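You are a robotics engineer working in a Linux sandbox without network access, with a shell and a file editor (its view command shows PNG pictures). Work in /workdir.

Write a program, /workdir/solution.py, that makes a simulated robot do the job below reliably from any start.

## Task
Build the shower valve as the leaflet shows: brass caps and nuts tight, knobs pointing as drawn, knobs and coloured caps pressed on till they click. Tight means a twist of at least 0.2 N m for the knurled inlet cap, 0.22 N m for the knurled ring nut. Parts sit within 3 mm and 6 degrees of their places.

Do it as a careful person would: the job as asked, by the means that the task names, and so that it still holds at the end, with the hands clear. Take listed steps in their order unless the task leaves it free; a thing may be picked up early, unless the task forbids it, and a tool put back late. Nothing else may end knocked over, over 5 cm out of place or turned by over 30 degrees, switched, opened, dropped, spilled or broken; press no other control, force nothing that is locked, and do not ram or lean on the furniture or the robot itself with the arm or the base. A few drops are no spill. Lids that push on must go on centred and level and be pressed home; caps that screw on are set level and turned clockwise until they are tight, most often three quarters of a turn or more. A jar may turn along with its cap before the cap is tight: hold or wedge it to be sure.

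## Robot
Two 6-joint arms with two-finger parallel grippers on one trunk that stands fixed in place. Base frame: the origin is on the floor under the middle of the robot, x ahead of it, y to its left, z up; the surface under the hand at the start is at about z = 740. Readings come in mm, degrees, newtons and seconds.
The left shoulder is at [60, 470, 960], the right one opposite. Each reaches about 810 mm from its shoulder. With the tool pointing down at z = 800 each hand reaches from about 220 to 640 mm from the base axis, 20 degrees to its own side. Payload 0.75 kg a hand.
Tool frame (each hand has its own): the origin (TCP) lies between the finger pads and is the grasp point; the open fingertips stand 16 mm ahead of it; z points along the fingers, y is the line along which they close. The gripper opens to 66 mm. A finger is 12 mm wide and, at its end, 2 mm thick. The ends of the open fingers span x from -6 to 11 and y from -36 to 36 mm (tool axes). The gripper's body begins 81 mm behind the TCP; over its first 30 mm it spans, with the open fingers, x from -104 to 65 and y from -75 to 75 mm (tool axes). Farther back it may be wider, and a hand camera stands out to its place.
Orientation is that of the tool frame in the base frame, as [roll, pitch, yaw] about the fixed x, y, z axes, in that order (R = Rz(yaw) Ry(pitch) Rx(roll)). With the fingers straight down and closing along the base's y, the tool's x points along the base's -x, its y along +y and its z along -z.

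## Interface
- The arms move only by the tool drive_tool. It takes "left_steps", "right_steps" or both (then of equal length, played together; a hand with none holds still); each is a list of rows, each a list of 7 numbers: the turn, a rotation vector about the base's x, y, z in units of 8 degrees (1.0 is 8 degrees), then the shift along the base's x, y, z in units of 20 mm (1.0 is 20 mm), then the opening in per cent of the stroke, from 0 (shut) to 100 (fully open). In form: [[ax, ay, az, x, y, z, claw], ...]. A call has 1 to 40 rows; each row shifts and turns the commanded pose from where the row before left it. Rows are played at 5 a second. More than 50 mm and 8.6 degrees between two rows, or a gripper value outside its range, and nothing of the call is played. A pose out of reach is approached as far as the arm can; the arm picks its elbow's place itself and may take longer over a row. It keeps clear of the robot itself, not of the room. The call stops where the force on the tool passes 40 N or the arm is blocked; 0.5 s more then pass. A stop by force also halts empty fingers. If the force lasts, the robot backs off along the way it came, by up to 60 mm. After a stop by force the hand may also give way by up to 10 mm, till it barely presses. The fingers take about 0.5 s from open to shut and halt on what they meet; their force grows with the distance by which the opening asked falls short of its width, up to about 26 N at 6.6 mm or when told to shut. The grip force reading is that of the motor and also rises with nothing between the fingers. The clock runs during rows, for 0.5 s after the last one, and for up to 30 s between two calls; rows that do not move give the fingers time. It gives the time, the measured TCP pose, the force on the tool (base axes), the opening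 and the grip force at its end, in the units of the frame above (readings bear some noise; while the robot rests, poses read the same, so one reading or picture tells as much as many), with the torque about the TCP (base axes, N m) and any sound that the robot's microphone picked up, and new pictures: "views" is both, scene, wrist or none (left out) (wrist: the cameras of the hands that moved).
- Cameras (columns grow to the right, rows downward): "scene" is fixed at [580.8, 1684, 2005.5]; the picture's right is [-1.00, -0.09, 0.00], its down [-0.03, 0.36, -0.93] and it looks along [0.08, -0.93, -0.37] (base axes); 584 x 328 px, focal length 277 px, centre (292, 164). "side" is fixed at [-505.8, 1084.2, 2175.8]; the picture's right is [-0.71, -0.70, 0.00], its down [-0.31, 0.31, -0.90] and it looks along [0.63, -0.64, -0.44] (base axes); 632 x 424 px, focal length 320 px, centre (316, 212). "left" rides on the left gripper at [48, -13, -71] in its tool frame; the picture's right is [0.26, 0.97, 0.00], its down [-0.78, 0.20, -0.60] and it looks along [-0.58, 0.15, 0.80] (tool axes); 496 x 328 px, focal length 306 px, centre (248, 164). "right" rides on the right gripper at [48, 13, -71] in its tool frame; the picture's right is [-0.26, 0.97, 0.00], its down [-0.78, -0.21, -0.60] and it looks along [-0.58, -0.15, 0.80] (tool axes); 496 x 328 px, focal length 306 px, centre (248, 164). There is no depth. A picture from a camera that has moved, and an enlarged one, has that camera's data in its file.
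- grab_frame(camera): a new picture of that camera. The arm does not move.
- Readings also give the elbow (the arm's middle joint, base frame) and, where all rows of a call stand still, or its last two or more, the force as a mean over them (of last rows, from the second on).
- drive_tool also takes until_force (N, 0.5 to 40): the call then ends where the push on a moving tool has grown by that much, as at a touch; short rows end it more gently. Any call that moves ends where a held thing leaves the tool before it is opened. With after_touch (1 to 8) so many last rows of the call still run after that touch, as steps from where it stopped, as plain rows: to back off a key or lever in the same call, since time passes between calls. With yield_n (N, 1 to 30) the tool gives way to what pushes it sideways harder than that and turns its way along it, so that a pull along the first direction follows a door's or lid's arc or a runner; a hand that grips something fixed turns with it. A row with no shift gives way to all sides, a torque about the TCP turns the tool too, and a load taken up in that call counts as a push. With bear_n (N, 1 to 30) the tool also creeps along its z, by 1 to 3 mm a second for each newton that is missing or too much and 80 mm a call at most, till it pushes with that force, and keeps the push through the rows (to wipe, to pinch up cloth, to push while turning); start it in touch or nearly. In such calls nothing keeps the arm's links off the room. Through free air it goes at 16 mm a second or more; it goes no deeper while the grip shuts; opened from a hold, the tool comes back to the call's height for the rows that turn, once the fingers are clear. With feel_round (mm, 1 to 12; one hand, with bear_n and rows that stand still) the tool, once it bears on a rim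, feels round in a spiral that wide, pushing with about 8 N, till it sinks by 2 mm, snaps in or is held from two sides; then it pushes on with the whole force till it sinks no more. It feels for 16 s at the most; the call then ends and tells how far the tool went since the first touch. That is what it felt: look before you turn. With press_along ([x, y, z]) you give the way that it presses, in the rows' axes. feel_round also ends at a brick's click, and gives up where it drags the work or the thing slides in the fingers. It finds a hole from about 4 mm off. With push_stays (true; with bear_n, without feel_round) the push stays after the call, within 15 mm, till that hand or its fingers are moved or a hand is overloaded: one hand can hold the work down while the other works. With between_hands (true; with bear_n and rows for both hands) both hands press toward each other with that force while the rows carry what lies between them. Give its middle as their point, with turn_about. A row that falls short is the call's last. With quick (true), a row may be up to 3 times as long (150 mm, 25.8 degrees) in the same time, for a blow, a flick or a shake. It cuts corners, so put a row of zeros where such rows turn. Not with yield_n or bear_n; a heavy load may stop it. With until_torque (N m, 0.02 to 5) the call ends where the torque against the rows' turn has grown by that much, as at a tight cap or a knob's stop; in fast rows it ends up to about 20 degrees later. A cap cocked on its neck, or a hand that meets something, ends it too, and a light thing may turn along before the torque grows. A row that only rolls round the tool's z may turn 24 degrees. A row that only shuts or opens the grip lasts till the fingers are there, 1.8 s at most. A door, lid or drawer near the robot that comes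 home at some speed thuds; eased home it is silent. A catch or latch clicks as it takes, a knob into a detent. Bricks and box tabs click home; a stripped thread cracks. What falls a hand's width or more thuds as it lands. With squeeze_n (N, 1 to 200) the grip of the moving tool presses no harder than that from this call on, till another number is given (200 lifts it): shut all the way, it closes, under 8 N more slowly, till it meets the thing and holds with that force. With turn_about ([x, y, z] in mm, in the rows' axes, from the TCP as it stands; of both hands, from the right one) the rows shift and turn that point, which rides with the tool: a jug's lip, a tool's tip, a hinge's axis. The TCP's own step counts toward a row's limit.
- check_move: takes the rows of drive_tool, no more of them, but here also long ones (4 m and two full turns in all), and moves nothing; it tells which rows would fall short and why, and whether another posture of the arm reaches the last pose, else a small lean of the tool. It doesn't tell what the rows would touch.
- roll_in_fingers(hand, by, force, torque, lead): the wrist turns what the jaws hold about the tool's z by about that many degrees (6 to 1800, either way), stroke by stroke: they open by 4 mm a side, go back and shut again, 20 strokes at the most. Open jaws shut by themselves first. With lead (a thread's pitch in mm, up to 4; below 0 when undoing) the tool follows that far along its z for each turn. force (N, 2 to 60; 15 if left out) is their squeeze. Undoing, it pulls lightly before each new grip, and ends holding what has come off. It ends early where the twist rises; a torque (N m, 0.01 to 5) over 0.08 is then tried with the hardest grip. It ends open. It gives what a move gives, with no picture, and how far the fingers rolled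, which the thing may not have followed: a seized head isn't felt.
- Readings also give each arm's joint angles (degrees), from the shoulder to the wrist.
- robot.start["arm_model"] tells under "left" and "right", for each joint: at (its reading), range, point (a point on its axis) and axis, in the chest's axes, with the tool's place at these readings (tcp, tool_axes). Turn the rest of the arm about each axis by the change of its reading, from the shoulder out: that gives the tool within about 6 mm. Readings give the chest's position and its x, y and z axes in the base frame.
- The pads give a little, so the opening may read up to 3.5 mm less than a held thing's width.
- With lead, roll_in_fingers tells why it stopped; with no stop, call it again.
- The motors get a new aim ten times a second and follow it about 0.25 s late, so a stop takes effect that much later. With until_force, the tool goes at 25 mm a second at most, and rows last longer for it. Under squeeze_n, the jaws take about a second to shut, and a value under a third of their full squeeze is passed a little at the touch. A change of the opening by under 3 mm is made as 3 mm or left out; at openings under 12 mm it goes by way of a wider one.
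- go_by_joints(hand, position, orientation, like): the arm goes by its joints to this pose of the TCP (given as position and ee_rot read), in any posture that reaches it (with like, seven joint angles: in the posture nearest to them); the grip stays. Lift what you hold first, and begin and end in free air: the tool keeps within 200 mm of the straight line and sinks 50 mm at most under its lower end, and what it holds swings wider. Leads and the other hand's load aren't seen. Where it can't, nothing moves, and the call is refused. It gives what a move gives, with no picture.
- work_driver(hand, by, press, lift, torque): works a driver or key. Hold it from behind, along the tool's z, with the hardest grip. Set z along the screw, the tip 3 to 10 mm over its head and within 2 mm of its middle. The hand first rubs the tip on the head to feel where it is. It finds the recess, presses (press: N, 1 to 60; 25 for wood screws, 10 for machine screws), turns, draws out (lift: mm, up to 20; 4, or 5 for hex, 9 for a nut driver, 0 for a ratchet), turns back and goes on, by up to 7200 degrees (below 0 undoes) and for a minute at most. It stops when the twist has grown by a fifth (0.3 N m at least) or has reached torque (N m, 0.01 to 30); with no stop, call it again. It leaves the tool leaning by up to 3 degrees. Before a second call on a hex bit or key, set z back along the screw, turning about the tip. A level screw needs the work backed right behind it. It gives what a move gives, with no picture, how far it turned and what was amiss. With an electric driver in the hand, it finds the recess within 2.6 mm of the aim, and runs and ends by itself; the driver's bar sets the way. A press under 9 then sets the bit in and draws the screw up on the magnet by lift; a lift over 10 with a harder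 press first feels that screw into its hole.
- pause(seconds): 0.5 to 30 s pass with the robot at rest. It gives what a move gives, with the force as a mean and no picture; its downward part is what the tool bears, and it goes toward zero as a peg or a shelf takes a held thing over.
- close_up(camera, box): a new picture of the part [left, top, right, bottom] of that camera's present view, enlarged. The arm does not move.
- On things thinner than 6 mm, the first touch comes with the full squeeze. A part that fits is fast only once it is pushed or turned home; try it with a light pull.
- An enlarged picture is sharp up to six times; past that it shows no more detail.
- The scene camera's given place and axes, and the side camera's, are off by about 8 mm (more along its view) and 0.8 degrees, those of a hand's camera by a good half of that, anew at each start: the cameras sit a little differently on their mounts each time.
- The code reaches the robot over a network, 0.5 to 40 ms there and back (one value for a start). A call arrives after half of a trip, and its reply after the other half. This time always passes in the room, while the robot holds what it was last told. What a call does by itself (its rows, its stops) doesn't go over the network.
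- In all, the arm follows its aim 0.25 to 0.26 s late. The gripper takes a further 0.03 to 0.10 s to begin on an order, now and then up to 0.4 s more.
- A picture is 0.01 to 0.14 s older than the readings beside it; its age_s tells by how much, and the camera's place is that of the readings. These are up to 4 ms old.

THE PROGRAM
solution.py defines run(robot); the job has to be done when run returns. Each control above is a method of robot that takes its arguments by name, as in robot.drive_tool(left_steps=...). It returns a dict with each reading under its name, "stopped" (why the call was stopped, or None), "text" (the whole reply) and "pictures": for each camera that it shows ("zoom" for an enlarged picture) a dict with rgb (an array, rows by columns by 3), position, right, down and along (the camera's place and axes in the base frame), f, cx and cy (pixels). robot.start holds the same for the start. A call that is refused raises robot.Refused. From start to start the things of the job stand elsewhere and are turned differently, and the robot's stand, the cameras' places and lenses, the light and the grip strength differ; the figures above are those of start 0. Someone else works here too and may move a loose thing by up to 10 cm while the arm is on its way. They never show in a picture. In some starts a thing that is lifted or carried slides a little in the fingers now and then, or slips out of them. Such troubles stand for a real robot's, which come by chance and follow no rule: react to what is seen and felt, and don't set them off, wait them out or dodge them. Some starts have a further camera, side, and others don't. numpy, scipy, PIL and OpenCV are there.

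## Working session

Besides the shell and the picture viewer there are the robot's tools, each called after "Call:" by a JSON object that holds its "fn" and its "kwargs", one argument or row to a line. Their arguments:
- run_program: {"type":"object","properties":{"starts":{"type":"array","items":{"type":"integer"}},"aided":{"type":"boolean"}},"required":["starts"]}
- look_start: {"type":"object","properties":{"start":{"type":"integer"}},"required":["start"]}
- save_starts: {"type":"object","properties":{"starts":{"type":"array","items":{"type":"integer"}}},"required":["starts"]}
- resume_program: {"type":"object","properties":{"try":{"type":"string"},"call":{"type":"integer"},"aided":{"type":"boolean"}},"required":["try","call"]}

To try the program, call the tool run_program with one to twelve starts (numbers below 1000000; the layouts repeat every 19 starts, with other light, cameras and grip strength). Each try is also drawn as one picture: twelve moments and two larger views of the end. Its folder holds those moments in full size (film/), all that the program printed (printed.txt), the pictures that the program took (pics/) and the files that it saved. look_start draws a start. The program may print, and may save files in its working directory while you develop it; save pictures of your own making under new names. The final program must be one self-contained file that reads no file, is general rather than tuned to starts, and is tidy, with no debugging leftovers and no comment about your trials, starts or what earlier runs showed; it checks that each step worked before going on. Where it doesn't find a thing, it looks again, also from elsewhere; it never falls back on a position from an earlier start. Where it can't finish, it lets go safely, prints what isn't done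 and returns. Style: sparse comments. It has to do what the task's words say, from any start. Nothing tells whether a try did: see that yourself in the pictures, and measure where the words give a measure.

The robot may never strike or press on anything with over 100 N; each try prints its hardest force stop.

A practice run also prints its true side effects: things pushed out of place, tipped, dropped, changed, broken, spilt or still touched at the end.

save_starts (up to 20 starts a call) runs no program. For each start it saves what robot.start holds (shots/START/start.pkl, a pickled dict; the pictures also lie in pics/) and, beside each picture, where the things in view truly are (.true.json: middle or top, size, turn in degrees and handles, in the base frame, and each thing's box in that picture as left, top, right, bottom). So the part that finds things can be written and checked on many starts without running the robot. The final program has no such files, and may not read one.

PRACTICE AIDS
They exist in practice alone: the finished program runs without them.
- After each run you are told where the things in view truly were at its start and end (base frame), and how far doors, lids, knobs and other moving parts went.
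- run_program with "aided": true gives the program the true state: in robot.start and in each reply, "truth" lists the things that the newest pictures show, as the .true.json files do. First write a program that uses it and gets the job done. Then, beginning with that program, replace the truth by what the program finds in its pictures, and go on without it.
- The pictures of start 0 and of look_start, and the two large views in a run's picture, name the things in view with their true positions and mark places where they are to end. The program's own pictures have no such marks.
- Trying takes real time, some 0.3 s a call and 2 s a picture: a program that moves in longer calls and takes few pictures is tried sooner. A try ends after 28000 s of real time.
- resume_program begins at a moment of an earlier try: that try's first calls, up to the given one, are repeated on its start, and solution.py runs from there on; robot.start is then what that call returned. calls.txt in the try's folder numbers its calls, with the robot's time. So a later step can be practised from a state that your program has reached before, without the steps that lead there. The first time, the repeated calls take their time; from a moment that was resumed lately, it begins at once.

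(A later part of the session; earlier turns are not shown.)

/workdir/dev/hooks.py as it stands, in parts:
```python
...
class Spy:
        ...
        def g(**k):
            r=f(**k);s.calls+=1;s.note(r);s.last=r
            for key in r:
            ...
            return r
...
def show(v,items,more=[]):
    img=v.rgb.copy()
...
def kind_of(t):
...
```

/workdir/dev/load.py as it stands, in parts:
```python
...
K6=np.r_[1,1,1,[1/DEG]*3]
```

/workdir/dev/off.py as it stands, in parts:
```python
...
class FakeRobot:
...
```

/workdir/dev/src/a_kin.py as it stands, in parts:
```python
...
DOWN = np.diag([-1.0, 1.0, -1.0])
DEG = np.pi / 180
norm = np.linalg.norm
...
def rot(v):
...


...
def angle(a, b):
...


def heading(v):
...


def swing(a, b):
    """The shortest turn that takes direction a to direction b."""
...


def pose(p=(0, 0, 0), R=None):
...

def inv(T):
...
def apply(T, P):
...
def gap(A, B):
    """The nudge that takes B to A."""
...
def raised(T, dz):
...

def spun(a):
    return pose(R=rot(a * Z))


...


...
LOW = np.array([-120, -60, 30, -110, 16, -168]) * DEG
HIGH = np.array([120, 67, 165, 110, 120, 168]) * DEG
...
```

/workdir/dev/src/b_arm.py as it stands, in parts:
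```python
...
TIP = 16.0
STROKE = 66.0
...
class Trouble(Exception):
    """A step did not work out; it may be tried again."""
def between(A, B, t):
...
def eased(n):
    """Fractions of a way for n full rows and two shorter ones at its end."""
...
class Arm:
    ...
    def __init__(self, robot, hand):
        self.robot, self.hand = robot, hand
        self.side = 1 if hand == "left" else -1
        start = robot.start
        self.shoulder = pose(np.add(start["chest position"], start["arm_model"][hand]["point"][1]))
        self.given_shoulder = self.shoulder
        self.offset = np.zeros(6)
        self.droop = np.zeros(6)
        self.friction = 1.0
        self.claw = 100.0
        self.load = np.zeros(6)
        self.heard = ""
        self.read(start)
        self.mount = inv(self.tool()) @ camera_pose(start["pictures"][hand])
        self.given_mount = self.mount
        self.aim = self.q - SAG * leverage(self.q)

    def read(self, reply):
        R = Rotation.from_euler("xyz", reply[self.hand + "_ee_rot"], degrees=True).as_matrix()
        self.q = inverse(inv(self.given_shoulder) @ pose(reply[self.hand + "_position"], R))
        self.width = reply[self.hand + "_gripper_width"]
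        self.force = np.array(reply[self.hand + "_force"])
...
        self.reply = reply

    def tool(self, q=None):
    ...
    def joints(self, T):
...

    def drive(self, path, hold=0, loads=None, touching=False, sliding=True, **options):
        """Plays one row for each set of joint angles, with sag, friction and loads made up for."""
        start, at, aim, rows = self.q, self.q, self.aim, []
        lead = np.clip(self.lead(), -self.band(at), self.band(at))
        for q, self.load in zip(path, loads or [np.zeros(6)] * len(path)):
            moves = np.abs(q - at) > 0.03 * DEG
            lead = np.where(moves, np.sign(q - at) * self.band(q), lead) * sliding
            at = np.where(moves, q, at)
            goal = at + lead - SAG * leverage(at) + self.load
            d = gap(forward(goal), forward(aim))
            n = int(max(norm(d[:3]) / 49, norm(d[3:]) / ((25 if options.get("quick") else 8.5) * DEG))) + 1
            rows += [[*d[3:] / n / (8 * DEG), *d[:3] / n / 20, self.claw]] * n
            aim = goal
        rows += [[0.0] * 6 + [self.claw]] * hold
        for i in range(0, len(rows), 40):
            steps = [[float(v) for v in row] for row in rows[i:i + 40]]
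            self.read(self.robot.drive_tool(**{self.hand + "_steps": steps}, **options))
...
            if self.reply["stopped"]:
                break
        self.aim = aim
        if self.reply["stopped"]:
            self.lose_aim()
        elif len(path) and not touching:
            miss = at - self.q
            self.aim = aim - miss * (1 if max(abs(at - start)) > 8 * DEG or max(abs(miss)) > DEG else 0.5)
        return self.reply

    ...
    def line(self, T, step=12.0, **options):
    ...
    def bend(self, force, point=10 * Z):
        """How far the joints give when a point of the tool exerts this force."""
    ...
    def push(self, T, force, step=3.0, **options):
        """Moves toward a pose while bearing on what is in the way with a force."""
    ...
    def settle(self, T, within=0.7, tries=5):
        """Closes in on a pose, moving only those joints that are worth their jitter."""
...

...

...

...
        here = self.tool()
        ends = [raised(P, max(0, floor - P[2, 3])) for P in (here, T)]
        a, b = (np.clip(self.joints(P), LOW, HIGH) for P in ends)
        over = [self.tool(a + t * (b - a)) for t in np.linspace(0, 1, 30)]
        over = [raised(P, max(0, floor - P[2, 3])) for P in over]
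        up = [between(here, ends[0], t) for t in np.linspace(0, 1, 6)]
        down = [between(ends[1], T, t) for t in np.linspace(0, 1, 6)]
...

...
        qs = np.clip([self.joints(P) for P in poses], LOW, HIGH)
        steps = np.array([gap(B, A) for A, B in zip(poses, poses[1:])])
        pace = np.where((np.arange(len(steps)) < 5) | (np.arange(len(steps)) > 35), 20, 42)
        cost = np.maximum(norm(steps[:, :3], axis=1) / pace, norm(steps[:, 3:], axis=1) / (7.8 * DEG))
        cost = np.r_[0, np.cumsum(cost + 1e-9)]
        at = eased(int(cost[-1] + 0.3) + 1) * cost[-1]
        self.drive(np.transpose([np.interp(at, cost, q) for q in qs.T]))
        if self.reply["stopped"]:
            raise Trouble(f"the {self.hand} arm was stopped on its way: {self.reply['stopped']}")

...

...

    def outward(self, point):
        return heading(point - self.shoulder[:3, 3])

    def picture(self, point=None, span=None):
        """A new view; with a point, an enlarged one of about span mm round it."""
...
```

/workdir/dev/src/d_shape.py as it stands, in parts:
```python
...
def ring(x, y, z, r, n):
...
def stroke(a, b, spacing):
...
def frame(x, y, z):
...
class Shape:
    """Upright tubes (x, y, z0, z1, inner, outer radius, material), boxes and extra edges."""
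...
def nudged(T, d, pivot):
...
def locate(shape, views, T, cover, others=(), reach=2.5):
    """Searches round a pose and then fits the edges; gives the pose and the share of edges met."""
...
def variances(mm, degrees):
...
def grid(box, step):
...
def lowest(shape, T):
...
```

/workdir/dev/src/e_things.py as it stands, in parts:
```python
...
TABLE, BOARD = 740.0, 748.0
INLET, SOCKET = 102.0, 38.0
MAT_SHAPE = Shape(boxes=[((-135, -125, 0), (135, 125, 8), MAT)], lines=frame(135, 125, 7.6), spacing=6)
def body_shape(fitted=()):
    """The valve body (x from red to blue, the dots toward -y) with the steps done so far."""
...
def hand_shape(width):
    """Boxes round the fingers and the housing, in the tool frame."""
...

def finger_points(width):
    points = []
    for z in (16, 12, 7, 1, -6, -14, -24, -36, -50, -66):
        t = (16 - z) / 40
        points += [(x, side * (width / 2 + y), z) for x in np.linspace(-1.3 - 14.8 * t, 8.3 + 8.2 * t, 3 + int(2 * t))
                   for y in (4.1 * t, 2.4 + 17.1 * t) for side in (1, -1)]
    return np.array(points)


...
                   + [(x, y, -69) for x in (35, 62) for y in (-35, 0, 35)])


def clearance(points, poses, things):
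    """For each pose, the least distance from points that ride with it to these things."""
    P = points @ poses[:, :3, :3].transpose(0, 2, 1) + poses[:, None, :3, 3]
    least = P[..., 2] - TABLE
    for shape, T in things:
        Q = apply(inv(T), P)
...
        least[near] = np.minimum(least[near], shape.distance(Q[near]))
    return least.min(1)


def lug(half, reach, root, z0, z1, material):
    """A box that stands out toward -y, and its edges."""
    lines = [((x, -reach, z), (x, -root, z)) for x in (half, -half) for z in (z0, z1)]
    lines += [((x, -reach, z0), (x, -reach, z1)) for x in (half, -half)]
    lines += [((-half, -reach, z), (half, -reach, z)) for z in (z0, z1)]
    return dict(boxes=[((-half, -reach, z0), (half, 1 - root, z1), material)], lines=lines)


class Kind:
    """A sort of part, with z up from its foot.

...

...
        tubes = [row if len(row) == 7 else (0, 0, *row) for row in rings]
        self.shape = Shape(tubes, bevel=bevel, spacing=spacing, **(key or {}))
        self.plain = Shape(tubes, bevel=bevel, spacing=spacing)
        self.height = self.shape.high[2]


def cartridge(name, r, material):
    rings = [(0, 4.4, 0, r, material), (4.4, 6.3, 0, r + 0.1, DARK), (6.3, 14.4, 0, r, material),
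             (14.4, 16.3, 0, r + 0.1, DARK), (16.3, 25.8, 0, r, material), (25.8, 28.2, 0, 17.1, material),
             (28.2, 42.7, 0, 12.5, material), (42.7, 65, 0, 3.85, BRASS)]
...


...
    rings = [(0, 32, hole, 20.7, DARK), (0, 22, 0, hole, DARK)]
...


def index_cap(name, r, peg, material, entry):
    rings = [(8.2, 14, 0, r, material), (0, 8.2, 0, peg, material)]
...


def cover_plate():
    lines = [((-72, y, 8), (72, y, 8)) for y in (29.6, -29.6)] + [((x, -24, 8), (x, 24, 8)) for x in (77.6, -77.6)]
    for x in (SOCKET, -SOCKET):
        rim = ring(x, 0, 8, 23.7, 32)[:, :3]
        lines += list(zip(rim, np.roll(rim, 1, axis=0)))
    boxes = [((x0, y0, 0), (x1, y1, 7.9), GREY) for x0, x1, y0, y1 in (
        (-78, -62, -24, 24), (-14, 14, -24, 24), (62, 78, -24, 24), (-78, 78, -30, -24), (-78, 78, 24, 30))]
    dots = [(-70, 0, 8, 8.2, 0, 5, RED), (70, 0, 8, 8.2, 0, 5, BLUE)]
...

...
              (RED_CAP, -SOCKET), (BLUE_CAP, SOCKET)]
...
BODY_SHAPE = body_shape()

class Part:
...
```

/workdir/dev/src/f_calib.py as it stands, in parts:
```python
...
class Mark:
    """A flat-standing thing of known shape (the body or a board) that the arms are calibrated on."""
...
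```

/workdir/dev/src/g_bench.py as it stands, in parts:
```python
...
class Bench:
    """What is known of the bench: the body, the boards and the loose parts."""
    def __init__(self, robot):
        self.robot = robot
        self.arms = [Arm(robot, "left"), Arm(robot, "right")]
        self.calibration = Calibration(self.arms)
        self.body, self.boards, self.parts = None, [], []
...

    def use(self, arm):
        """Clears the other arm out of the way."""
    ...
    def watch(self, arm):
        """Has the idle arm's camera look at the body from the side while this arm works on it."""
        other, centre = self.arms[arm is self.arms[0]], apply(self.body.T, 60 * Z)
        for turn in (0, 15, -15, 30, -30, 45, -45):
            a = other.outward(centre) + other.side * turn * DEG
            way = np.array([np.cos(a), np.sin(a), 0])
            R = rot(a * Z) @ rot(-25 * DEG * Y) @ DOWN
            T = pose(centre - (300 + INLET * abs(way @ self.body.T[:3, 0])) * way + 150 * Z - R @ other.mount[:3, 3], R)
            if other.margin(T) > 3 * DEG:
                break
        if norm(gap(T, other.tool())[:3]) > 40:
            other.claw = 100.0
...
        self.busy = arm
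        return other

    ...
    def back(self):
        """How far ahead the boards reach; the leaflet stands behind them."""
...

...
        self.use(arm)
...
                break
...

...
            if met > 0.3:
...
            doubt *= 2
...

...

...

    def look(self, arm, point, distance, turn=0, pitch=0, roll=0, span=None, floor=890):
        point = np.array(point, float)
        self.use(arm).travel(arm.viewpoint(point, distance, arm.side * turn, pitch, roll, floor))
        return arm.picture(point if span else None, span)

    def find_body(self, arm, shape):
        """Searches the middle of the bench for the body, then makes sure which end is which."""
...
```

```bash
cd /workdir/dev; ./lg 023 "cx and cy" 260
```

```text
139] [337.0, 177.0, 782.0]y-155t0z[771.0, 794.0] [-46.47 26.95 106.68 0.78 47.4 48.7]
148 5deg T0.05 [0.3 0.6 30.5]F-6/2 26.9 [337.0, 176.0, 782.0]y-160t0z[771.0, 794.0]
150 5deg T0.04 [0.4 0.6 30.5]F-2/3 26.9 [337.0, 176.0, 782.0]y-165t0z[770.0, 794.0]
152 5deg T0.03 [0.3 0.5 30.5]F-7/2 26.9 [337.0, 176.0, 782.0]y-169t0z[770.0, 794.0]
154 4deg T0.07 [0.3 0.5 30.5]F-8/3 26.9 [337.0, 176.0, 782.0]y-174t0z[770.0, 794.0]
156 4deg T0.09 [0.5 0.5 30.5]F-2/3 26.9 [337.0, 176.0, 782.0]y-178t0z[770.0, 794.0]
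158 4deg T0.16 [0.5 0.5 30.4]F0/3 26.9 [337.0, 176.0, 782.0]y178t0z[770.0, 794.0]
160 3deg T0.24 [0.6 0.5 30.4]F-1/4 26.9 [337.0, 176.0, 782.0]y175t0z[770.0, 794.0]
162 3deg T0.25 [0.6 0.5 30.4]F3/4 26.9 [337.0, 176.0, 782.0]y173t0z[770.0, 794.0]
164 4deg T0.24 [0.6 0.4 30.3]F0/4 26.9 [337.0, 176.0, 782.0]y171t0z[770.0, 794.0]
166 4deg T0.19 [0.7 0.4 30.2]F2/3 26.9 [337.0, 176.0, 782.0]y170t0z[770.0, 794.0]
168 4deg T0.17 [0.5 0.3 30.1]F0/4 26.9 [337.0, 176.0, 782.0]y169t0z[770.0, 794.0]
170 4deg T0.09 [0.6 0.4 30.2]F2/3 26.6 [337.0, 176.0, 782.0]y169t0z[770.0, 794.0]
172 4deg T0.17 [0.7 0.3 30.2]F2/3 26.4 [337.0, 176.0, 782.0]y169t0z[770.0, 794.0]
174 3deg T0.24 [0.7 0.3 30.1]F2/3 26.2 [337.0, 176.0, 782.0]y168t0z[770.0, 794.0]
176 4deg T0.29 [0.5 0.1 30.]F4/3 26.4 [337.0, 176.0, 782.0]y166t0z[770.0, 794.0]
178 3deg T0.39 [0.2 0. 30.]F4/3 26.4 [337.0, 176.0, 782.0]y164t0z[770.0, 794.0]
```

```bash
cd /workdir/dev
python3 - <<'E'
s=open('src/b_arm.py').read()
s=s.replace('''    def drive(self, path, hold=0, loads=None, touching=False, sliding=True, **options):''','''    def drive(self, path, hold=0, loads=None, touching=False, sliding=True, **options):''')
s=s.replace("n = int(max(norm(d[:3]) / 49, norm(d[3:]) / (8.5 * DEG))) + 1","n = int(max(norm(d[:3]) / 49, norm(d[3:]) / ((25 if options.get(\"quick\") else 8.5) * DEG))) + 1")
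s=s.replace('''            self.read(self.robot.drive_tool(**{self.hand + "_steps": steps}, **options))
''','''            self.read(self.robot.drive_tool(**{self.hand + "_steps": steps}, **options))
            self.heard += str(self.reply.get("heard", ""))
''')
s=s.replace("        self.load = np.zeros(6)\n        self.read(start)","        self.load = np.zeros(6)\n        self.heard = \"\"\n        self.read(start)")
s=s.replace('''        self.reply = reply
''','''        self.torque = reply[self.hand + "_torque"][2]
        self.reply = reply
''')
a=s.index("    def travel(self");b=s.index("    def outward(")
s=s[:a]+'''    def relax(self):
        self.drive([self.q], touching=True, sliding=False)

    def twist(self, turn, force=0, pace=8 * DEG, **options):
        """Rolls the last joint alone, clockwise as seen from above; gives how far it went."""
        start, n = self.q, int(abs(turn) / pace) + 1
        self.drive([start + np.eye(6)[5] * turn * (i + 1) / n for i in range(n)], touching=True, sliding=False,
                   loads=[self.bend(-force * Z)] * n, **options)
        return self.q[5] - start[5]

    def route(self, T, floor):
        """Poses that lead up to the floor height, over by the joints, and down to a pose."""
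        here = self.tool()
        ends = [raised(P, max(0, floor - P[2, 3])) for P in (here, T)]
        a, b = (np.clip(self.joints(P), LOW, HIGH) for P in ends)
        over = [self.tool(a + t * (b - a)) for t in np.linspace(0, 1, 30)]
        over = [raised(P, max(0, floor - P[2, 3])) for P in over]
        up = [between(here, ends[0], t) for t in np.linspace(0, 1, 6)]
        down = [between(ends[1], T, t) for t in np.linspace(0, 1, 6)]
        return np.array(up + over + down)

    def travel(self, T, floor=0):
        poses = self.route(T, floor)
        qs = np.clip([self.joints(P) for P in poses], LOW, HIGH)
        steps = np.array([gap(B, A) for A, B in zip(poses, poses[1:])])
        pace = np.where((np.arange(len(steps)) < 5) | (np.arange(len(steps)) > 35), 20, 42)
        cost = np.maximum(norm(steps[:, :3], axis=1) / pace, norm(steps[:, 3:], axis=1) / (7.8 * DEG))
        cost = np.r_[0, np.cumsum(cost + 1e-9)]
        at = eased(int(cost[-1] + 0.3) + 1) * cost[-1]
        self.drive(np.transpose([np.interp(at, cost, q) for q in qs.T]))
        if self.reply["stopped"]:
            raise Trouble(f"the {self.hand} arm was stopped on its way: {self.reply['stopped']}")

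    def plumb(self, point, roll=None):
        """The pose with the fingers straight down at a point and the last joint at this angle."""
        q = self.joints(pose(point, rot(self.outward(point) * Z) @ DOWN))
        return pose(point, rot(self.outward(point) * Z) @ DOWN) @ spun((self.q[5] if roll is None else roll) - q[5])

    def distance(self, points):
        return norm(np.asarray(points)[..., :2] - self.shoulder[:2, 3], axis=-1)

'''+s[b:]
open('src/b_arm.py','w').write(s)

s=open('src/a_kin.py').read()
s=s.replace('''def spun(a):
    return pose(R=rot(a * Z))
''','''def spun(a):
    return pose(R=rot(a * Z))


def flat(T):
    """T stood level at the same place."""
    return pose(T[:3, 3], swing(T[:3, 2], Z) @ T[:3, :3])
''')
open('src/a_kin.py','w').write(s)

s=open('src/e_things.py').read()
a=s.index("class Kind:");b=s.index("STEPS = ")
s=s[:a]+'''class Kind:
    """A sort of part, with z up from its foot.

    grip: the height at which the fingertips hold it, and its width there.
    way: its foot's heights over the table where it meets the body, where it is let go, and at the end.
    press: the height of the face that is pressed home, and the fingers' opening for that."""

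    def __init__(self, name, rings, grip, way, press=None, torque=None, bevel=0.3, spacing=1.6, key=None):
        self.name, self.press, self.torque, self.keyed = name, press, torque, key is not None
        (self.tips, self.width), (self.entry, self.start, self.seat) = grip, way
        tubes = [row if len(row) == 7 else (0, 0, *row) for row in rings]
        self.shape = Shape(tubes, bevel=bevel, spacing=spacing, **(key or {}))
        self.plain = Shape(tubes, bevel=bevel, spacing=spacing)
        self.height = self.shape.high[2]


def cartridge(name, r, material):
    rings = [(0, 4.4, 0, r, material), (4.4, 6.3, 0, r + 0.1, DARK), (6.3, 14.4, 0, r, material),
             (14.4, 16.3, 0, r + 0.1, DARK), (16.3, 25.8, 0, r, material), (25.8, 28.2, 0, 17.1, material),
             (28.2, 42.7, 0, 12.5, material), (42.7, 65, 0, 3.85, BRASS)]
    return Kind(name, rings, (30.5, 25), (60, 36, 34.2), (42.7, 15), bevel=0.1, key=lug(3, 16.95, r, 20.5, 28.4, RED))


def knob(name, hole, key):
    rings = [(0, 32, hole, 20.7, DARK), (0, 22, 0, hole, DARK)]
    return Kind(name, rings, (12, 41), (99.2, 90, 87), (32, 24), bevel=0.35, key=key)


def index_cap(name, r, peg, material, entry):
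    rings = [(8.2, 14, 0, r, material), (0, 8.2, 0, peg, material)]
    return Kind(name, rings, (8.5, 2 * r), (entry, entry - 5, entry - 8), (14, 0), bevel=0.1, spacing=1.2)


def cover_plate():
    lines = [((-72, y, 8), (72, y, 8)) for y in (29.6, -29.6)] + [((x, -24, 8), (x, 24, 8)) for x in (77.6, -77.6)]
    for x in (SOCKET, -SOCKET):
        rim = ring(x, 0, 8, 23.7, 32)[:, :3]
        lines += list(zip(rim, np.roll(rim, 1, axis=0)))
    boxes = [((x0, y0, 0), (x1, y1, 7.9), GREY) for x0, x1, y0, y1 in (
        (-78, -62, -24, 24), (-14, 14, -24, 24), (62, 78, -24, 24), (-78, 78, -30, -24), (-78, 78, 24, 30))]
    dots = [(-70, 0, 8, 8.2, 0, 5, RED), (70, 0, 8, 8.2, 0, 5, BLUE)]
    return Kind("cover plate", dots, (-3, 60), (79.2, 48, 48), spacing=2.5, key=dict(boxes=boxes, lines=lines))


CHECK = Kind("check valve", [(6.1, 24, 0, 7.1, WHITE), (0, 3.9, 0, 7.1, WHITE), (3.9, 6.1, 0, 7.2, DARK),
                             (24, 24.1, 0, 4.5, GREEN)], (10, 14), (39.5, 33, 26.2), (24, 0), spacing=1)
INLET_CAP = Kind("inlet cap", [(0, 19.4, 10.7, 13.7, BRASS), (19.4, 24, 0, 13, BRASS)],
                 (7, 27), (39.5, 35, 30.3), torque=0.2, bevel=0.4)
THERMOSTAT = cartridge("thermostat cartridge", 13.9, WHITE)
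FLOW = cartridge("flow cartridge", 10.9, BLUE)
NUT = Kind("ring nut", [(0, 12.5, 17.5, 19.5, BRASS), (12.5, 16, 12.9, 19.4, BRASS)],
           (4, 40), (64.4, 55, 50), torque=0.22, bevel=0.05)
STOP = Kind("stop ring", [(0, 9, 4.1, 10.9, BRASS), (9, 10, 5.2, 10.8, BRASS)],
            (2.5, 22), (99.2, 77, 76.9), bevel=0, spacing=1.2)
SLEEVE = Kind("sleeve", [(0, 45, 21.1, 22.7, CHROME)], (22, 45), (66, 35, 34.2), bevel=0.05, spacing=2.2)
PLATE = cover_plate()
TEMPERATURE = knob("temperature knob", 7.9, lug(4.4, 25.4, 20.7, 16.2, 28.4, RED))
LEVER = knob("lever knob", 5.9, lug(3.8, 41.9, 20.7, 20.3, 29.5, CHROME))
RED_CAP = index_cap("red cap", 12.4, 5, RED, TEMPERATURE.seat + 32)
BLUE_CAP = index_cap("blue cap", 10.5, 3.5, BLUE, LEVER.seat + 32)

'''+s[b:]
a=s.index("STEPS = ");b=s.index("BODY_SHAPE = ")
s=s[:a]+'''INNER_STEPS = [(CHECK, -INLET), (CHECK, INLET), (INLET_CAP, -INLET), (INLET_CAP, INLET),
               (THERMOSTAT, -SOCKET), (FLOW, SOCKET), (NUT, -SOCKET), (NUT, SOCKET), (STOP, -SOCKET)]
TRIM_STEPS = [(SLEEVE, -SOCKET), (SLEEVE, SOCKET), (PLATE, 0.0), (TEMPERATURE, -SOCKET), (LEVER, SOCKET),
              (RED_CAP, -SOCKET), (BLUE_CAP, SOCKET)]
STEPS = INNER_STEPS + TRIM_STEPS
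'''+s[b:]
# hand points move here so that the bench can use them
s=s.replace('''def lug(half''','''def finger_points(width):
    points = []
    for z in (16, 12, 7, 1, -6, -14, -24, -36, -50, -66):
        t = (16 - z) / 40
        points += [(x, side * (width / 2 + y), z) for x in np.linspace(-1.3 - 14.8 * t, 8.3 + 8.2 * t, 3 + int(2 * t))
                   for y in (4.1 * t, 2.4 + 17.1 * t) for side in (1, -1)]
    return np.array(points)


HOUSING = np.array([(x, y, -81) for x in np.linspace(-104, 65, 9) for y in np.linspace(-75, 75, 8)]
                   + [(x, y, -69) for x in (35, 62) for y in (-35, 0, 35)])


def clearance(points, poses, things):
    """For each pose, the least distance from points that ride with it to these things."""
    P = points @ poses[:, :3, :3].transpose(0, 2, 1) + poses[:, None, :3, 3]
    least = P[..., 2] - TABLE
    for shape, T in things:
        Q = apply(inv(T), P)
        near = ((Q > shape.low - 25) & (Q < shape.high + 25)).all(-1)
        least[near] = np.minimum(least[near], shape.distance(Q[near]))
    return least.min(1)


def lug(half''')
open('src/e_things.py','w').write(s)

s=open('src/g_bench.py').read()
a=s.index("    def move(self");b=s.index("    def look(")
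s=s[:a]+'''    def move(self, arm, T, load=None, without=None):
        """Travels to a pose, just high enough for the hand and its load to pass over all things."""
        points = np.vstack([finger_points(arm.width), finger_points(arm.claw * STROKE / 100), HOUSING])
        if load is not None:
            points = np.vstack([points, apply(load[1], load[0].points[::5])])
        self.use(arm)
        for floor in np.arange(BOARD + 45, 1000, 12):
            if clearance(points, arm.route(T, floor)[6:36], self.things(without)).min() > 20:
                break
        arm.travel(T, floor)

    def follow_body(self, arm, doubt):
        """Finds the body again near where it should be."""
        for turn, pitch in ((0, 0), (50, 10), (-50, 10)):
            view = self.look(arm, apply(self.body.T, 40 * Z), 260, turn, pitch, floor=self.overhead())
            cover = variances((doubt, doubt, 1), (0.2, 0.2, doubt / 2))
            T, met = locate(self.body.shape, [view], self.body.T, cover, reach=max(doubt, 2.5))
            T, met = locate(self.body.shape, [view], T, variances((2, 2, 1), (0.2, 0.2, 1)))
            note("follow", gap(T, self.body.T) * K6, met)
            if met > 0.3:
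                return self.place_body(T)
            doubt *= 2
        self.place_body(self.find_body(arm, self.body.shape)[0])

    def place_body(self, T):
        self.body.T = raised(flat(T), TABLE - T[2, 3])

    def overhead(self):
        """A height for the TCP that is clear of all things."""
        return max(TABLE + self.body.shape.high[2] + 50, 880)

'''+s[b:]
s=s.replace("        self.busy = None\n","        self.busy, self.fitted = None, []\n")
s=s.replace("other.travel(T, 900)","other.travel(T, self.overhead() + 15)")
open('src/g_bench.py','w').write(s)
E
cat > src/h_plan.py <<'E'

# ---------------------------------------------------------------- planning

PAD = 3.0
SPINS = np.arange(0, 360, 15) * DEG
FOOTPRINT = np.vstack([stroke(a, b, 12)[:, :3] for a, b in frame(125, 45, 4)] + [(28, 54, 12), (48, 54, 12)])


def opening(kind):
    return min(kind.width + 14, STROKE)


def holds(kind, leans):
    """Tool poses in a part's frame that lean by these degrees, and what speaks against each."""
    found = []
    for lean in leans:
        R = rot(lean * DEG * Y) @ DOWN
        if lean == 0:
            found.append((pose((kind.tips + TIP) * Z - R @ (0 if kind.torque else PAD, 0, 0), R), 0))
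            continue
        for depth, cost in ((6, 0), (3.5, 0.7), (2, 2)):
            grip = min(kind.tips + (6 if abs(lean) > 30 else depth), kind.height - 3)
            found.append((pose(grip * Z - R @ (PAD, 0, TIP - depth), R), cost))
    return found


def strain(distances):
    """What speaks against working this far from the shoulder."""
    return (np.maximum(distances - 470, 0) / 50) ** 2 + np.maximum(distances - 560, 0) / 2


class Planner:
    """Chooses grasps and places on a bench."""

    def __init__(self, bench):
        self.bench = bench

    def costs(self, arm, poses, width, things, rise=30):
        """What speaks against each tool pose; infinite where it is out of reach or touches."""
        poses = np.array(poses)
        slant = np.arccos(np.clip(-poses[:, 2, 2], -1, 1))
        behind = poses[:, 0, 3] - 150 * poses[:, 0, 2] > self.bench.back() + 60
        costs = np.where((slant < 58 * DEG) & ~behind, (slant / (30 * DEG)) ** 2, np.inf)
        for points, least, ample in ((HOUSING, 3, 12), (finger_points(width), 0.8, 5)):
            i = np.flatnonzero(costs < np.inf)
            room = clearance(points, poses[i], things)
            costs[i] += np.where(room < least, np.inf, 2 * (np.maximum(ample - room, 0) / (ample - least)) ** 2)
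        for i in np.flatnonzero(costs < np.inf):
            T = poses[i]
            margin = min(arm.margin(U) for U in (T, raised(T, rise), T @ pose(-25 * Z))) / DEG
            q = arm.joints(T)
            costs[i] += np.inf if margin < 2.5 else max(0, 12 - margin) ** 2 / 40 + 0.2 * (q[3] ** 2 + q[5] ** 2)
        return costs

    def picks(self, arm, part, leans):
        """The possible grasps of a part, best first: cost, hold and spin about the part's axis."""
        kind = part.kind
        spins = (0, np.pi) if kind is PLATE else SPINS
        if part.tilt() > 10 * DEG and kind is not PLATE:
            spins = spins + heading(part.T[2, :3])
        options = [(G, cost, a) for G, cost in holds(kind, leans) for a in spins]
        local = np.array([spun(a) @ G for G, _, a in options])
        costs = self.costs(arm, part.T @ local, opening(kind), self.bench.things(part))
        costs += [cost for _, cost, _ in options]
        for width in (opening(kind), kind.width + 3):
            i = np.flatnonzero(costs < np.inf)
            own = clearance(finger_points(width), raised(local[i], 2 * TABLE), [(kind.shape, pose(2 * TABLE * Z))])
            costs[i[own < 0.7]] = np.inf
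        if kind in (TEMPERATURE, LEVER):
            costs += [3 * np.sin(a) ** 2 if abs(np.sin(a)) > 0.6 and False else 0 for _, _, a in options]
        return sorted(((cost, G, a) for cost, (G, _, a) in zip(costs, options) if cost < np.inf), key=lambda p: p[0])

    def direct(self, arm, part, home):
        """The best grasp that takes a part straight to its place: cost, grasp and the part's goal."""
        kind, best, things = part.kind, (np.inf, None, None), self.bench.things(part)
        known = {}
        for cost, G, a in self.picks(arm, part, [0] if kind.torque else range(-25, 26, 5)):
            if cost > best[0]:
                break
            spins = [a] if kind.keyed else SPINS
            key = id(G), spins[0]
            if key not in known:
                poses = [raised(home, kind.start - kind.seat) @ spun(b) @ G for b in spins]
                known[key] = self.costs(arm, poses, min(kind.width + 8, STROKE), things, 70)
            k = known[key].argmin()
            cost += known[key][k] + (angle(G[:3, 2], -Z) / (15 * DEG)) ** 2
            best = min(best, (cost, spun(a) @ G, home @ spun(spins[k] - a)), key=lambda b: b[0])
        return best

    def spots(self, arm, part):
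        """A few free places on the arm's board, with what speaks against each."""
        board = self.bench.boards[self.bench.arms.index(arm)]
        places = grid((-108, 108, -98, 98), 14)
        places = apply(board.T, np.c_[places, np.full(len(places), 8)])
        others = np.vstack([apply(T, shape.points[::9]) for shape, T in self.bench.things(part, False)])
        room = norm(places[:, None, :2] - others[:, :2], axis=2).min(1) - part.shape.radius
        costs = np.where(room > 10, 60 / (np.maximum(room, 0) + 5), np.inf) + strain(arm.distance(places))
        costs += norm(places - part.middle(), axis=1) / 250 + strain(800 - arm.distance(places))
        chosen = []
        for i in np.argsort(costs):
            if costs[i] < np.inf and len(chosen) < 7 and all(norm(places[i] - p) > 45 for p, _ in chosen):
                chosen.append((places[i], costs[i]))
        return chosen

    def set_down(self, arm, part, G, lying, spots):
        """The best way to put a part down from a hold: cost and the tool's pose."""
        kind, things = part.kind, self.bench.things(part)
        lean = np.arctan2(-G[0, 2], -G[2, 2])
        stable = min(15 * DEG, 0.45 * np.arctan2(kind.plain.points[kind.plain.points[:, 2] < 1, 0].max(initial=9),
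                                                 kind.height / 2))
        tilts = [-np.copysign(np.pi / 2, lean)] if lying else {-np.clip(lean, -t, t) for t in (0, stable / 2, stable)}
        options = []
        for tilt in tilts:
            for place, cost in spots:
                for yaw in SPINS[::2] + arm.outward(place):
                    R = rot(yaw * Z) @ rot(tilt * Y)
                    T = pose(place - R @ kind.shape.middle, R)
                    T = raised(T, BOARD - lowest(kind.plain if kind is not PLATE else kind.shape, T))
                    options.append((cost + (0 if lying else 2 * (tilt / stable) ** 2), T))
        if not options:
            return np.inf, None
        placed = np.array([T for _, T in options])
        costs = self.costs(arm, placed @ G, opening(kind), things) + [cost for cost, _ in options]
        if lying:
            up = -np.sign(tilts[0])
            nexts = [holds(kind, [up * 50])[1][0], holds(kind, [up * 40])[1][0] @ pose((2 * PAD, 0, 0)) @ spun(np.pi)]
            nexts += [holds(kind, [up * 40])[1][0], holds(kind, [up * 50])[1][0] @ pose((2 * PAD, 0, 0)) @ spun(np.pi)]
            costs += np.minimum(np.min([self.costs(arm, placed @ N, opening(kind), things) for N in nexts], axis=0), 30)
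        return costs.min(), placed[costs.argmin()] @ G

    def restand(self, arm, part):
        """A grasp and a place to set the part down: upright if that can be done, else lying."""
        spots = self.spots(arm, part)
        picks = self.picks(arm, part, range(-140, 141, 5) if part.tilt() > 10 * DEG else range(-45, 46, 5))
        for lying in (False, True):
            known, best = {}, (np.inf, None, None)
            for cost, G, a in picks:
                lean = angle(G[:3, 2], -Z) / DEG
                if cost + 2 < best[0] and len(known) < 14 and (40 < lean < 140 if lying else lean < 70):
                    if id(G) not in known:
                        known[id(G)] = self.set_down(arm, part, G, lying, spots)
                    best = min(best, (cost + known[id(G)][0], spun(a) @ G, known[id(G)][1]), key=lambda b: b[0])
            if best[0] < np.inf:
                note("restand", lying, best[0], angle(best[1][:3, 2], -Z) / DEG, best[2][:3, 3])
                return best[1:]
        raise Trouble(f"no way was found to grasp the {part.kind.name}")

    def stretch(self, poses, steps):
        """For body poses, how far the arms would have to stretch for the steps of a stage."""
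        stage = INNER_STEPS if steps[0] in INNER_STEPS else TRIM_STEPS
        stations = np.array([(at, 0, 0) for at in {at for kind, at in steps if (kind, at) in stage}])
        P = stations @ poses[:, :3, :3].transpose(0, 2, 1) + poses[:, None, :3, 3]
        return self.bench.arms[stage is TRIM_STEPS].distance(P).max(1)

    def shift(self, steps):
        """The best way to slide the body into reach: arm, grasp and the body's new pose; or None."""
        bench, here = self.bench, self.bench.body.T
        d = np.array([(x, y, 0, 0, 0, a * DEG) for x, y in grid((-240, 60, -210, 210), 15) for a in range(-45, 46, 9)])
        poses = nudged(here, d, here[:3, 3])
        costs = strain(self.stretch(poses, steps)) + norm(d[:, :2], axis=1) / 100 + (d[:, 5] / (25 * DEG)) ** 2
        if steps[0] in INNER_STEPS:
            costs += np.minimum(strain(self.stretch(poses, TRIM_STEPS)), 4) / 2
        corners = np.array([a for a, _ in frame(125, 45, 0)]) @ poses[:, 0, :3].T + poses[:, 0, 3]
        costs[corners.min(0) < bench.back() - 270 - 35] = np.inf
        things = bench.things(bench.body)
        footprint = FOOTPRINT + 30 * Z
        lifted = [(shape, raised(T, 30)) for shape, T in things]
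        start = clearance(footprint, here[None], lifted)[0]
        order = np.argsort(costs)
        order = order[costs[order] < costs[norm(d, axis=1).argmin()] - 0.5]
        for t in (1, 0.75, 0.5, 0.25):
            room = clearance(footprint, nudged(here, t * d[order], here[:3, 3]), lifted)
            order = order[room > min(start - 2 + 20 * t, 14)]
        grips = []
        for arm in bench.arms:
            options = [(pose((x, 0, 21) - R @ (PAD, 0, TIP - 5), R), (x / 25) ** 2)
                       for x in (0, -12, 12, -25, -40, 60, -60) for a in (0, np.pi) for lean in range(-40, 41, 5)
                       for R in [rot(a * Z) @ rot(lean * DEG * Y) @ DOWN]]
            found = self.costs(arm, [here @ G for G, _ in options], STROKE, bench.things()) + [c for _, c in options]
            grips += [(cost, arm, G) for cost, (G, _) in zip(found, options) if cost < np.inf]
        best = (np.inf, None)
        for cost, arm, G in sorted(grips, key=lambda g: g[0])[:24]:
            for i in order[:400]:
                if cost / 2 + costs[i] >= best[0]:
                    break
                way = nudged(here, np.outer((1, 0.5), d[i]), here[:3, 3]) @ G
                if abs(arm.joints(way[0])[5] - arm.joints(here @ G)[5]) < 2 and min(map(arm.margin, way)) > 4 * DEG:
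                    if self.costs(arm, way, STROKE, things).max() < np.inf:
                        best = (cost / 2 + costs[i], (arm, G, poses[i]))
        return best[1]
E
cat > src/i_job.py <<'E'

# ----------------------------------------------------------------- the job

PITCH = 1.5


def between_pads(held, kind):
    """Shut pads centre a part and lay its axis in their plane."""
    axis = held[:3, 2]
    point = apply(held, (kind.tips + 3) * Z)
    R = swing(axis, axis * (1, 0, 1)) @ held[:3, :3]
    if kind is PLATE:
        R = swing(R[:, 1], np.sign(R[1, 1]) * Y) @ R
    return pose(point * (1, 0, 1) - R[:, 2] * (kind.tips + 3), R)


class Job:
    def __init__(self, robot):
        self.bench = Bench(robot)
        self.planner = Planner(self.bench)

    def slide_body(self, steps):
        """Slides the body over the table till the arm that works next reaches it with ease."""
        bench, body = self.bench, self.bench.body
        for _ in range(4):
            stretch = self.planner.stretch(body.T[None], steps)[0]
            plan = self.planner.shift(steps) if stretch > 550 else None
            note("stretch", stretch, plan and (plan[0].hand, plan[1][:3, 3], angle(plan[1][:3, 2], -Z) / DEG, gap(plan[2], body.T) * K6))
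            if plan is None:
                break
            arm, grasp, goal = plan
            arm.claw = 100.0
            bench.move(arm, raised(body.T @ grasp, 30))
            arm.line(raised(body.T @ grasp, 22))
            arm.settle(raised(body.T @ grasp, 22), 1.5, 2)
            arm.line(body.T @ grasp, 6)
            if abs(arm.grip(0) - 51) < 5:
                held = inv(arm.tool()) @ body.T
                arm.line(goal @ inv(held), 9, touching=True)
                note("slid", arm.force, arm.torque, arm.width, gap(arm.tool() @ held, goal) * K6)
                arm.relax()
                bench.place_body(arm.tool() @ held)
            note("block", arm.width)
            arm.grip(STROKE)
            arm.line(raised(arm.tool(), 45), 10)
            bench.follow_body(arm, 6)

    def pick(self, arm, part, grasp):
        """Takes a part; gives its pose in the tool frame."""
        bench, kind = self.bench, part.kind
        depth = TIP - apply(inv(grasp), part.shape.points)[:, 2].min()
        before = part.T @ grasp @ pose(-(depth + 12) * Z)
        arm.claw = 100 * opening(kind) / STROKE
        bench.move(arm, before)
        view = arm.picture(part.middle(), 2 * part.shape.radius + 25)
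        cover = variances((1.5, 1.5, 0.5), (1, 1, 2 if kind.keyed else 0.01))
        T, met = locate(part.shape, [view], part.T, cover, bench.things(part, False))
        note("pre", kind.name, gap(T, part.T) * K6, met)
        show(view, [(part.shape, T)])
        if met < 0.15:
            raise Trouble(f"the {kind.name} is no longer where it was")
        part.T = T
        arm.line(raised(T @ grasp, 0.5) @ pose(-5 * Z), 8)
        arm.settle(raised(T @ grasp, 0.5) @ pose(-5 * Z), 1.2, 2)
        arm.line(T @ grasp, 4)
        arm.settle(T @ grasp, 0.8, 3)
        width = arm.grip(0)
        held = inv(arm.tool()) @ T
        note("grip", width, gap(held, inv(grasp)) * K6)
        if not -5 < width - kind.width < 2.5:
            arm.grip(opening(kind))
            arm.line(before)
            raise Trouble(f"the grip on the {kind.name} failed")
        arm.line(raised(arm.tool(), 20), 8)
        return between_pads(held, kind)

    def let_go(self, arm, kind):
        arm.relax()
        arm.grip(min(kind.width + 9, STROKE))
        arm.line(arm.tool() @ pose(-(kind.height - kind.tips + 10) * Z), 8)

    def restand(self, arm, part):
        """Sets a part down where and how it can be grasped better."""
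        grasp, T = self.planner.restand(arm, part)
        held = self.pick(arm, part, grasp)
        goal = T @ inv(grasp)
        T = raised(goal, BOARD - lowest(part.shape, goal)) @ inv(held)
        self.bench.move(arm, raised(T, 10), (part.shape, held), part)
        arm.line(raised(T, 3), 4)
        arm.line(raised(T, -1), 3, touching=True)
        part.T = arm.tool() @ held
        note("set down", arm.force, gap(arm.tool(), T) * K6)
        self.let_go(arm, part.kind)

    def views(self, arm, point, span, others):
        """Enlarged views from the hand and from the side, both tied to the body as the hand sees it."""
        bench, body = self.bench, self.bench.body
        views = [a.picture(point, span) for a in (arm, bench.watch(arm))]
        others = others + [(hand_shape(arm.width), arm.tool())]
        seen, met = locate(body.shape, views[:1], body.T, variances((1.5, 1.5, 0.4), (0.15, 0.15, 0.5)), others)
        side, met2 = locate(body.shape, views[1:], seen, variances(1.5, 0.2), others)
        note("body", gap(seen, body.T) * K6, met, gap(side, seen)[:3], met2)
        views[1].fix = seen @ inv(side)
        bench.place_body(seen)
        return views, seen

    def sight(self, arm, kind, held, place):
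        """Measures the held part and the body; gives the part in the tool frame, and the body."""
        body, T = self.bench.body, arm.tool() @ held
        middle = (apply(T, kind.shape.middle) + apply(body.T, place[:3, 3] + (kind.entry - kind.seat) * Z)) / 2
        span = 2 * kind.shape.radius + 45 + max(T[2, 3] - TABLE - kind.entry - 10, 0)
        views, seen = self.views(arm, middle, span, [(kind.shape, T)])
        tool = arm.tool()
        hand = (hand_shape(arm.width), tool)
        axes = np.kron(np.eye(2), tool[:3, :3])
        cover = axes @ variances((1.5, 0.5, 2), (0.7, 4, 1.5 if kind.keyed else 0.01)) @ axes.T
        T, met = locate(kind.shape, views, tool @ held, cover, [hand])
        note("held", gap(inv(tool) @ T, held) * K6, met)
        for view in views:
            show(view, [(body.shape, seen), (kind.shape, T)], [hand])
        return inv(tool) @ T, seen

    def wiggle(self, arm, T, down, side):
        """Bears down with a sideways force that goes round, so that a part slides off a chamfer."""
        turns = np.arange(12) * np.pi / 3
        forces = [side * np.array([np.cos(a), np.sin(a), 0]) - down * Z for a in turns] + [-down * Z]
        arm.drive([arm.joints(T)] * len(forces), touching=True, sliding=False, loads=[arm.bend(f) for f in forces])

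    def put_on(self, arm, part, held, place):
        """Brings a held part to its place on the body and lowers it in as far as it goes."""
        bench, kind = self.bench, part.kind
        seen, points = bench.body.T, bench.body.shape.points
        under = norm(points[:, :2] - place[:2, 3], axis=1) < norm(kind.shape.points[:, :2], axis=1).max() + 3
        hover = max(points[under, 2].max(), kind.entry) + 8

        def tool(z):
            return seen @ raised(place, z - kind.seat) @ inv(held)

        def foot():
            F = inv(seen) @ arm.tool() @ held
            log.append(f"{(F[:3, 3] - place[:3, 3] * (1, 1, 0)).round(1)}F{arm.force[2]:.0f}/{norm(arm.force[:2]):.0f}")
            return F[2, 3]

        bench.watch(arm)
        bench.move(arm, tool(hover + 4), (kind.shape, held), part)
        arm.line(tool(hover))
        for attempt in range(10):
            log = []
            if attempt:
                arm.line(tool(kind.entry + 8), 6, touching=True)
            if attempt % 2 == 0:
                held, seen = self.sight(arm, kind, held, place)
            if foot() > kind.entry + 12:
                arm.line(tool(hover - 3))
                arm.line(tool(kind.entry + 8), 8)
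            for z in (4.5, 1.5):
                arm.line(tool(kind.entry + z))
                foot()
            arm.line(tool(kind.entry - 3.5), 4, touching=True)
            if foot() > kind.entry - 2.8:
                log.append("W")
                self.wiggle(arm, tool(kind.entry - 4), 10, 1.3)
            for force in (2, 2, 4, 7, 10, 13, 13, 13):
                z = foot()
                if z < kind.start + 0.7 or force > 2 and z > kind.entry - 3:
                    break
                log.append(f"p{force}")
                arm.push(tool(max(kind.start - 1.5, z - 10)), force)
            z = foot()
            note(*log, arm.heard)
            if z < kind.entry - 3:
                return seen @ raised(place, z - kind.seat)
        raise Trouble(f"the {kind.name} did not go in")

    def measure(self, arm, kind, T):
        """Where a part sits on the body, in the body's frame; None if it is not seen there."""
        bench, body = self.bench, self.bench.body
        views, seen = self.views(arm, apply(T, kind.shape.middle), 2 * kind.shape.radius + 45, [(kind.shape, T)])
        others = [(body.shape, seen), (hand_shape(arm.width), arm.tool())]
        cover = variances((0.5, 0.5, 3), (1.5, 1.5, 3 if kind.keyed else 0.01))
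        U, met = locate(kind.shape, views, T, cover, others, 4)
        for view in views:
            show(view, [others[0], (kind.shape, U)], others[1:])
        F = inv(seen) @ U
        note("MEASURE", kind.name, F[:3, 3], angle(F[:3, 2], Z) / DEG, heading(F[:, 0]) / DEG, met, truth_near(kind, U))
        return F if met > 0.15 else None

    def press(self, arm, kind, F):
        """Presses a part home with the fingertips."""
        body, (face, width) = self.bench.body, kind.press

        def tool(z):
            T = arm.plumb(apply(body.T, (F[0, 3], 0, z + face + TIP)), roll)
            return T @ pose((-3.5, 0, 0))

        roll, log = arm.q[5], []
        arm.line(tool(F[2, 3] + 9))
        arm.grip(width)
        for z in (5, 2):
            arm.line(tool(F[2, 3] + z))
        for force in (2, 6, 10, 14, 17):
            z = arm.tool()[2, 3] - TABLE - TIP - face
            arm.push(tool(max(kind.seat - 5, z - 6)), force)
            log.append(f"{force}:{arm.tool()[2, 3] - TABLE - TIP - face:.1f}F{arm.force[2]:.0f}{arm.heard}")
            arm.heard = ""
            if arm.reply["stopped"] or arm.force[2] > 30:
                break
        note("press", *log)
        arm.relax()
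        arm.line(raised(arm.tool(), 35), 8)
        arm.grip(opening(kind))

    def screw(self, arm, kind, F):
        """Turns a cap or nut down stroke by stroke, and then tight in small steps."""
        turned, log = 0, []
        for _ in range(10):
            z = max(F[2, 3] - PITCH * turned / (2 * np.pi), kind.seat)
            T = arm.plumb(apply(self.bench.body.T, (F[0, 3], 0, z + kind.tips + TIP)), -155 * DEG)
            arm.claw = 100 * (kind.width + 9) / STROKE
            arm.twist(-155 * DEG - arm.q[5], pace=20 * DEG, quick=True)
            if arm.tool()[2, 3] > T[2, 3] + 8:
                arm.line(raised(T, kind.height - kind.tips + 4))
                arm.line(raised(T, 3), 6)
            arm.line(T, 4)
            arm.settle(T, 0.8, 3)
            if abs(arm.grip(0) - kind.width) > 4:
                raise Trouble(f"the {kind.name} is not between the fingers")
            turned += arm.twist(275 * DEG, 4, until_torque=0.12)
            log.append(f"{turned / DEG:.0f}T{arm.torque:.2f}F{norm(arm.force[:2]):.0f}w{arm.width}")
            tight = False
            for _ in range(9 if arm.reply["stopped"] else 0):
                turned += arm.twist(4 * DEG)
                log.append(f"{arm.torque:.2f}")
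                tight = arm.torque > kind.torque + 0.09
                if tight:
                    break
            arm.relax()
            arm.grip(kind.width + 9)
            if tight:
                break
        note("screw", *log, arm.heard)
        arm.line(raised(arm.tool(), kind.height - kind.tips + 10), 8)
        return tight
E
python3 - <<'E'
s=open('/workdir/dev/src/h_plan.py').read()
a=s.index("        if kind in (TEMPERATURE, LEVER):");b=s.index("        return sorted(((cost, G, a)")
s=s[:a]+'''        if kind in (TEMPERATURE, LEVER):
            costs += [3 * np.cos(a) ** 2 if abs(np.cos(a)) < 0.8 else np.inf for _, _, a in options]
'''+s[b:]
open('/workdir/dev/src/h_plan.py','w').write(s)
E
cat > t_shift.py <<'E'
exec(open('/workdir/dev/off.py').read())
import json
from layouts import truth
def note(*a):print(*[round(x,2) if isinstance(x,float) else x for x in a])
exec(open('hooks.py').read().split('KINDS=')[1].join(['KINDS=','']))
def bench_of(s):
    import glob
    R=pickle.load(open(glob.glob(f'/workdir/runs/01[23]_start{s}/log.pkl')[0],'rb'));job=Job(FakeRobot(R['start']));b=job.bench
    b.body=Mark(BODY_SHAPE,R['body']);b.boards=[Mark(MAT_SHAPE,T) for T in R['boards']]
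    tb=[t for t in R['truth'] if 'body' in t['name']][0];off=apply(b.body.T,(0,5,30))-tb['centre'];off[2]=0
    for t in R['truth']:
        k=kind_of(t)
        if k:
            Q=rot(t['yaw']*DEG*Z)@rot(t['tilt']*DEG*Y);p=Part(k,pose(t['centre']+off-Q@k.shape.middle,Q));p.t=t;b.parts.append(p)
    return job,b
if __name__=='__main__':
  for s in range(19):
    job,b=bench_of(s);out=[];t0=time.time()
    for steps in(STEPS,TRIM_STEPS):
        for k in range(3):
            st=job.planner.stretch(b.body.T[None],steps)[0];out.append(f'{st:.0f}')
            plan=job.planner.shift(steps) if st>550 else None
            if not plan:break
            d=gap(plan[2],b.body.T)*K6;out.append(f"{plan[0].hand[0]}(x{apply(plan[1],(3,0,11))[0]:.0f} L{angle(plan[1][:3,2],-Z)/DEG:.0f}: {d[0]:.0f},{d[1]:.0f},{d[5]:.0f})");b.body.T=plan[2]
        out.append('|');b.body.shape=body_shape(INNER_STEPS);b.parts=[p for p in b.parts if p.kind not in dict(INNER_STEPS)]
    print(s,len(b.parts),*out,f'{time.time()-t0:.0f}s')
E
export OPENBLAS_NUM_THREADS=1; python3 t_shift.py
```

```text
0 7 733 r(x60 L25: -90,45,-45) 578 | 693 r(x12 L25: 0,-135,-36) 582 | 2s
1 7 715 r(x0 L15: -90,45,-36) 575 | 618 r(x-12 L10: 15,-120,-18) 531 | 1s
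2 7 705 l(x0 L15: -180,60,-27) 535 | 658 l(x0 L5: 0,-75,0) 589 | 1s
3 7 681 l(x0 L15: -45,15,-45) 583 l(x0 L5: 0,15,-9) 555 | 688 r(x12 L20: 0,-150,-45) 559 | 2s
4 7 741 l(x0 L25: -90,60,45) 615 l(x0 L0: -15,-45,45) 574 | 617 r(x12 L10: 15,-120,-18) 530 | 1s
5 7 689 l(x0 L10: -15,75,45) 572 l(x0 L5: 0,-30,18) 563 | 635 r(x-12 L10: 0,-150,-18) 515 | 1s
6 7 622 l(x0 L15: -60,-15,-27) 580 l(x0 L0: -30,15,0) 548 | 666 l(x0 L15: 0,-105,-36) 568 | 2s
7 7 746 r(x0 L15: -45,105,45) 594 l(x0 L0: 0,-30,27) 571 | 623 r(x-12 L10: 0,-135,0) 518 | 1s
8 7 686 l(x0 L15: -45,0,45) 592 l(x0 L0: -15,0,9) 566 | 683 r(x12 L20: 0,-105,-45) 588 | 2s
9 7 607 l(x0 L0: -75,75,0) 502 | 710 l(x0 L5: 30,-135,45) 592 l(x0 L5: -15,-15,9) 576 | 2s
10 6 605 l(x0 L0: -75,45,9) 505 | 666 l(x0 L20: 0,-165,-18) 519 | 1s
11 7 785 r(x-12 L30: -90,15,-45) 654 r(x0 L10: 0,15,0) 642 | 635 r(x-12 L10: 0,-135,-18) 541 | 1s
12 7 738 r(x0 L0: -30,135,27) 568 | 576 r(x0 L5: 0,-105,0) 492 | 1s
13 7 552 l(x0 L0: -30,45,18) 485 | 712 l(x12 L10: 0,-210,0) 532 | 1s
14 7 614 l(x0 L0: -75,30,-9) 537 | 715 l(x0 L5: 30,-120,45) 616 l(x0 L5: 0,-15,9) 610 | 2s
15 7 716 r(x0 L20: -105,30,-36) 582 | 614 r(x12 L10: 0,-150,-27) 495 | 1s
16 7 711 l(x0 L20: -75,105,27) 555 | 621 l(x-12 L10: 0,-135,-9) 504 | 1s
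17 7 591 l(x0 L0: -30,120,0) 497 | 783 l(x0 L5: 0,-195,0) 617 | 1s
18 7 759 l(x-12 L35: -165,30,-45) 593 r(x0 L10: 30,30,-27) 554 | 646 r(x12 L15: 0,-165,-18) 512 | 1s
```

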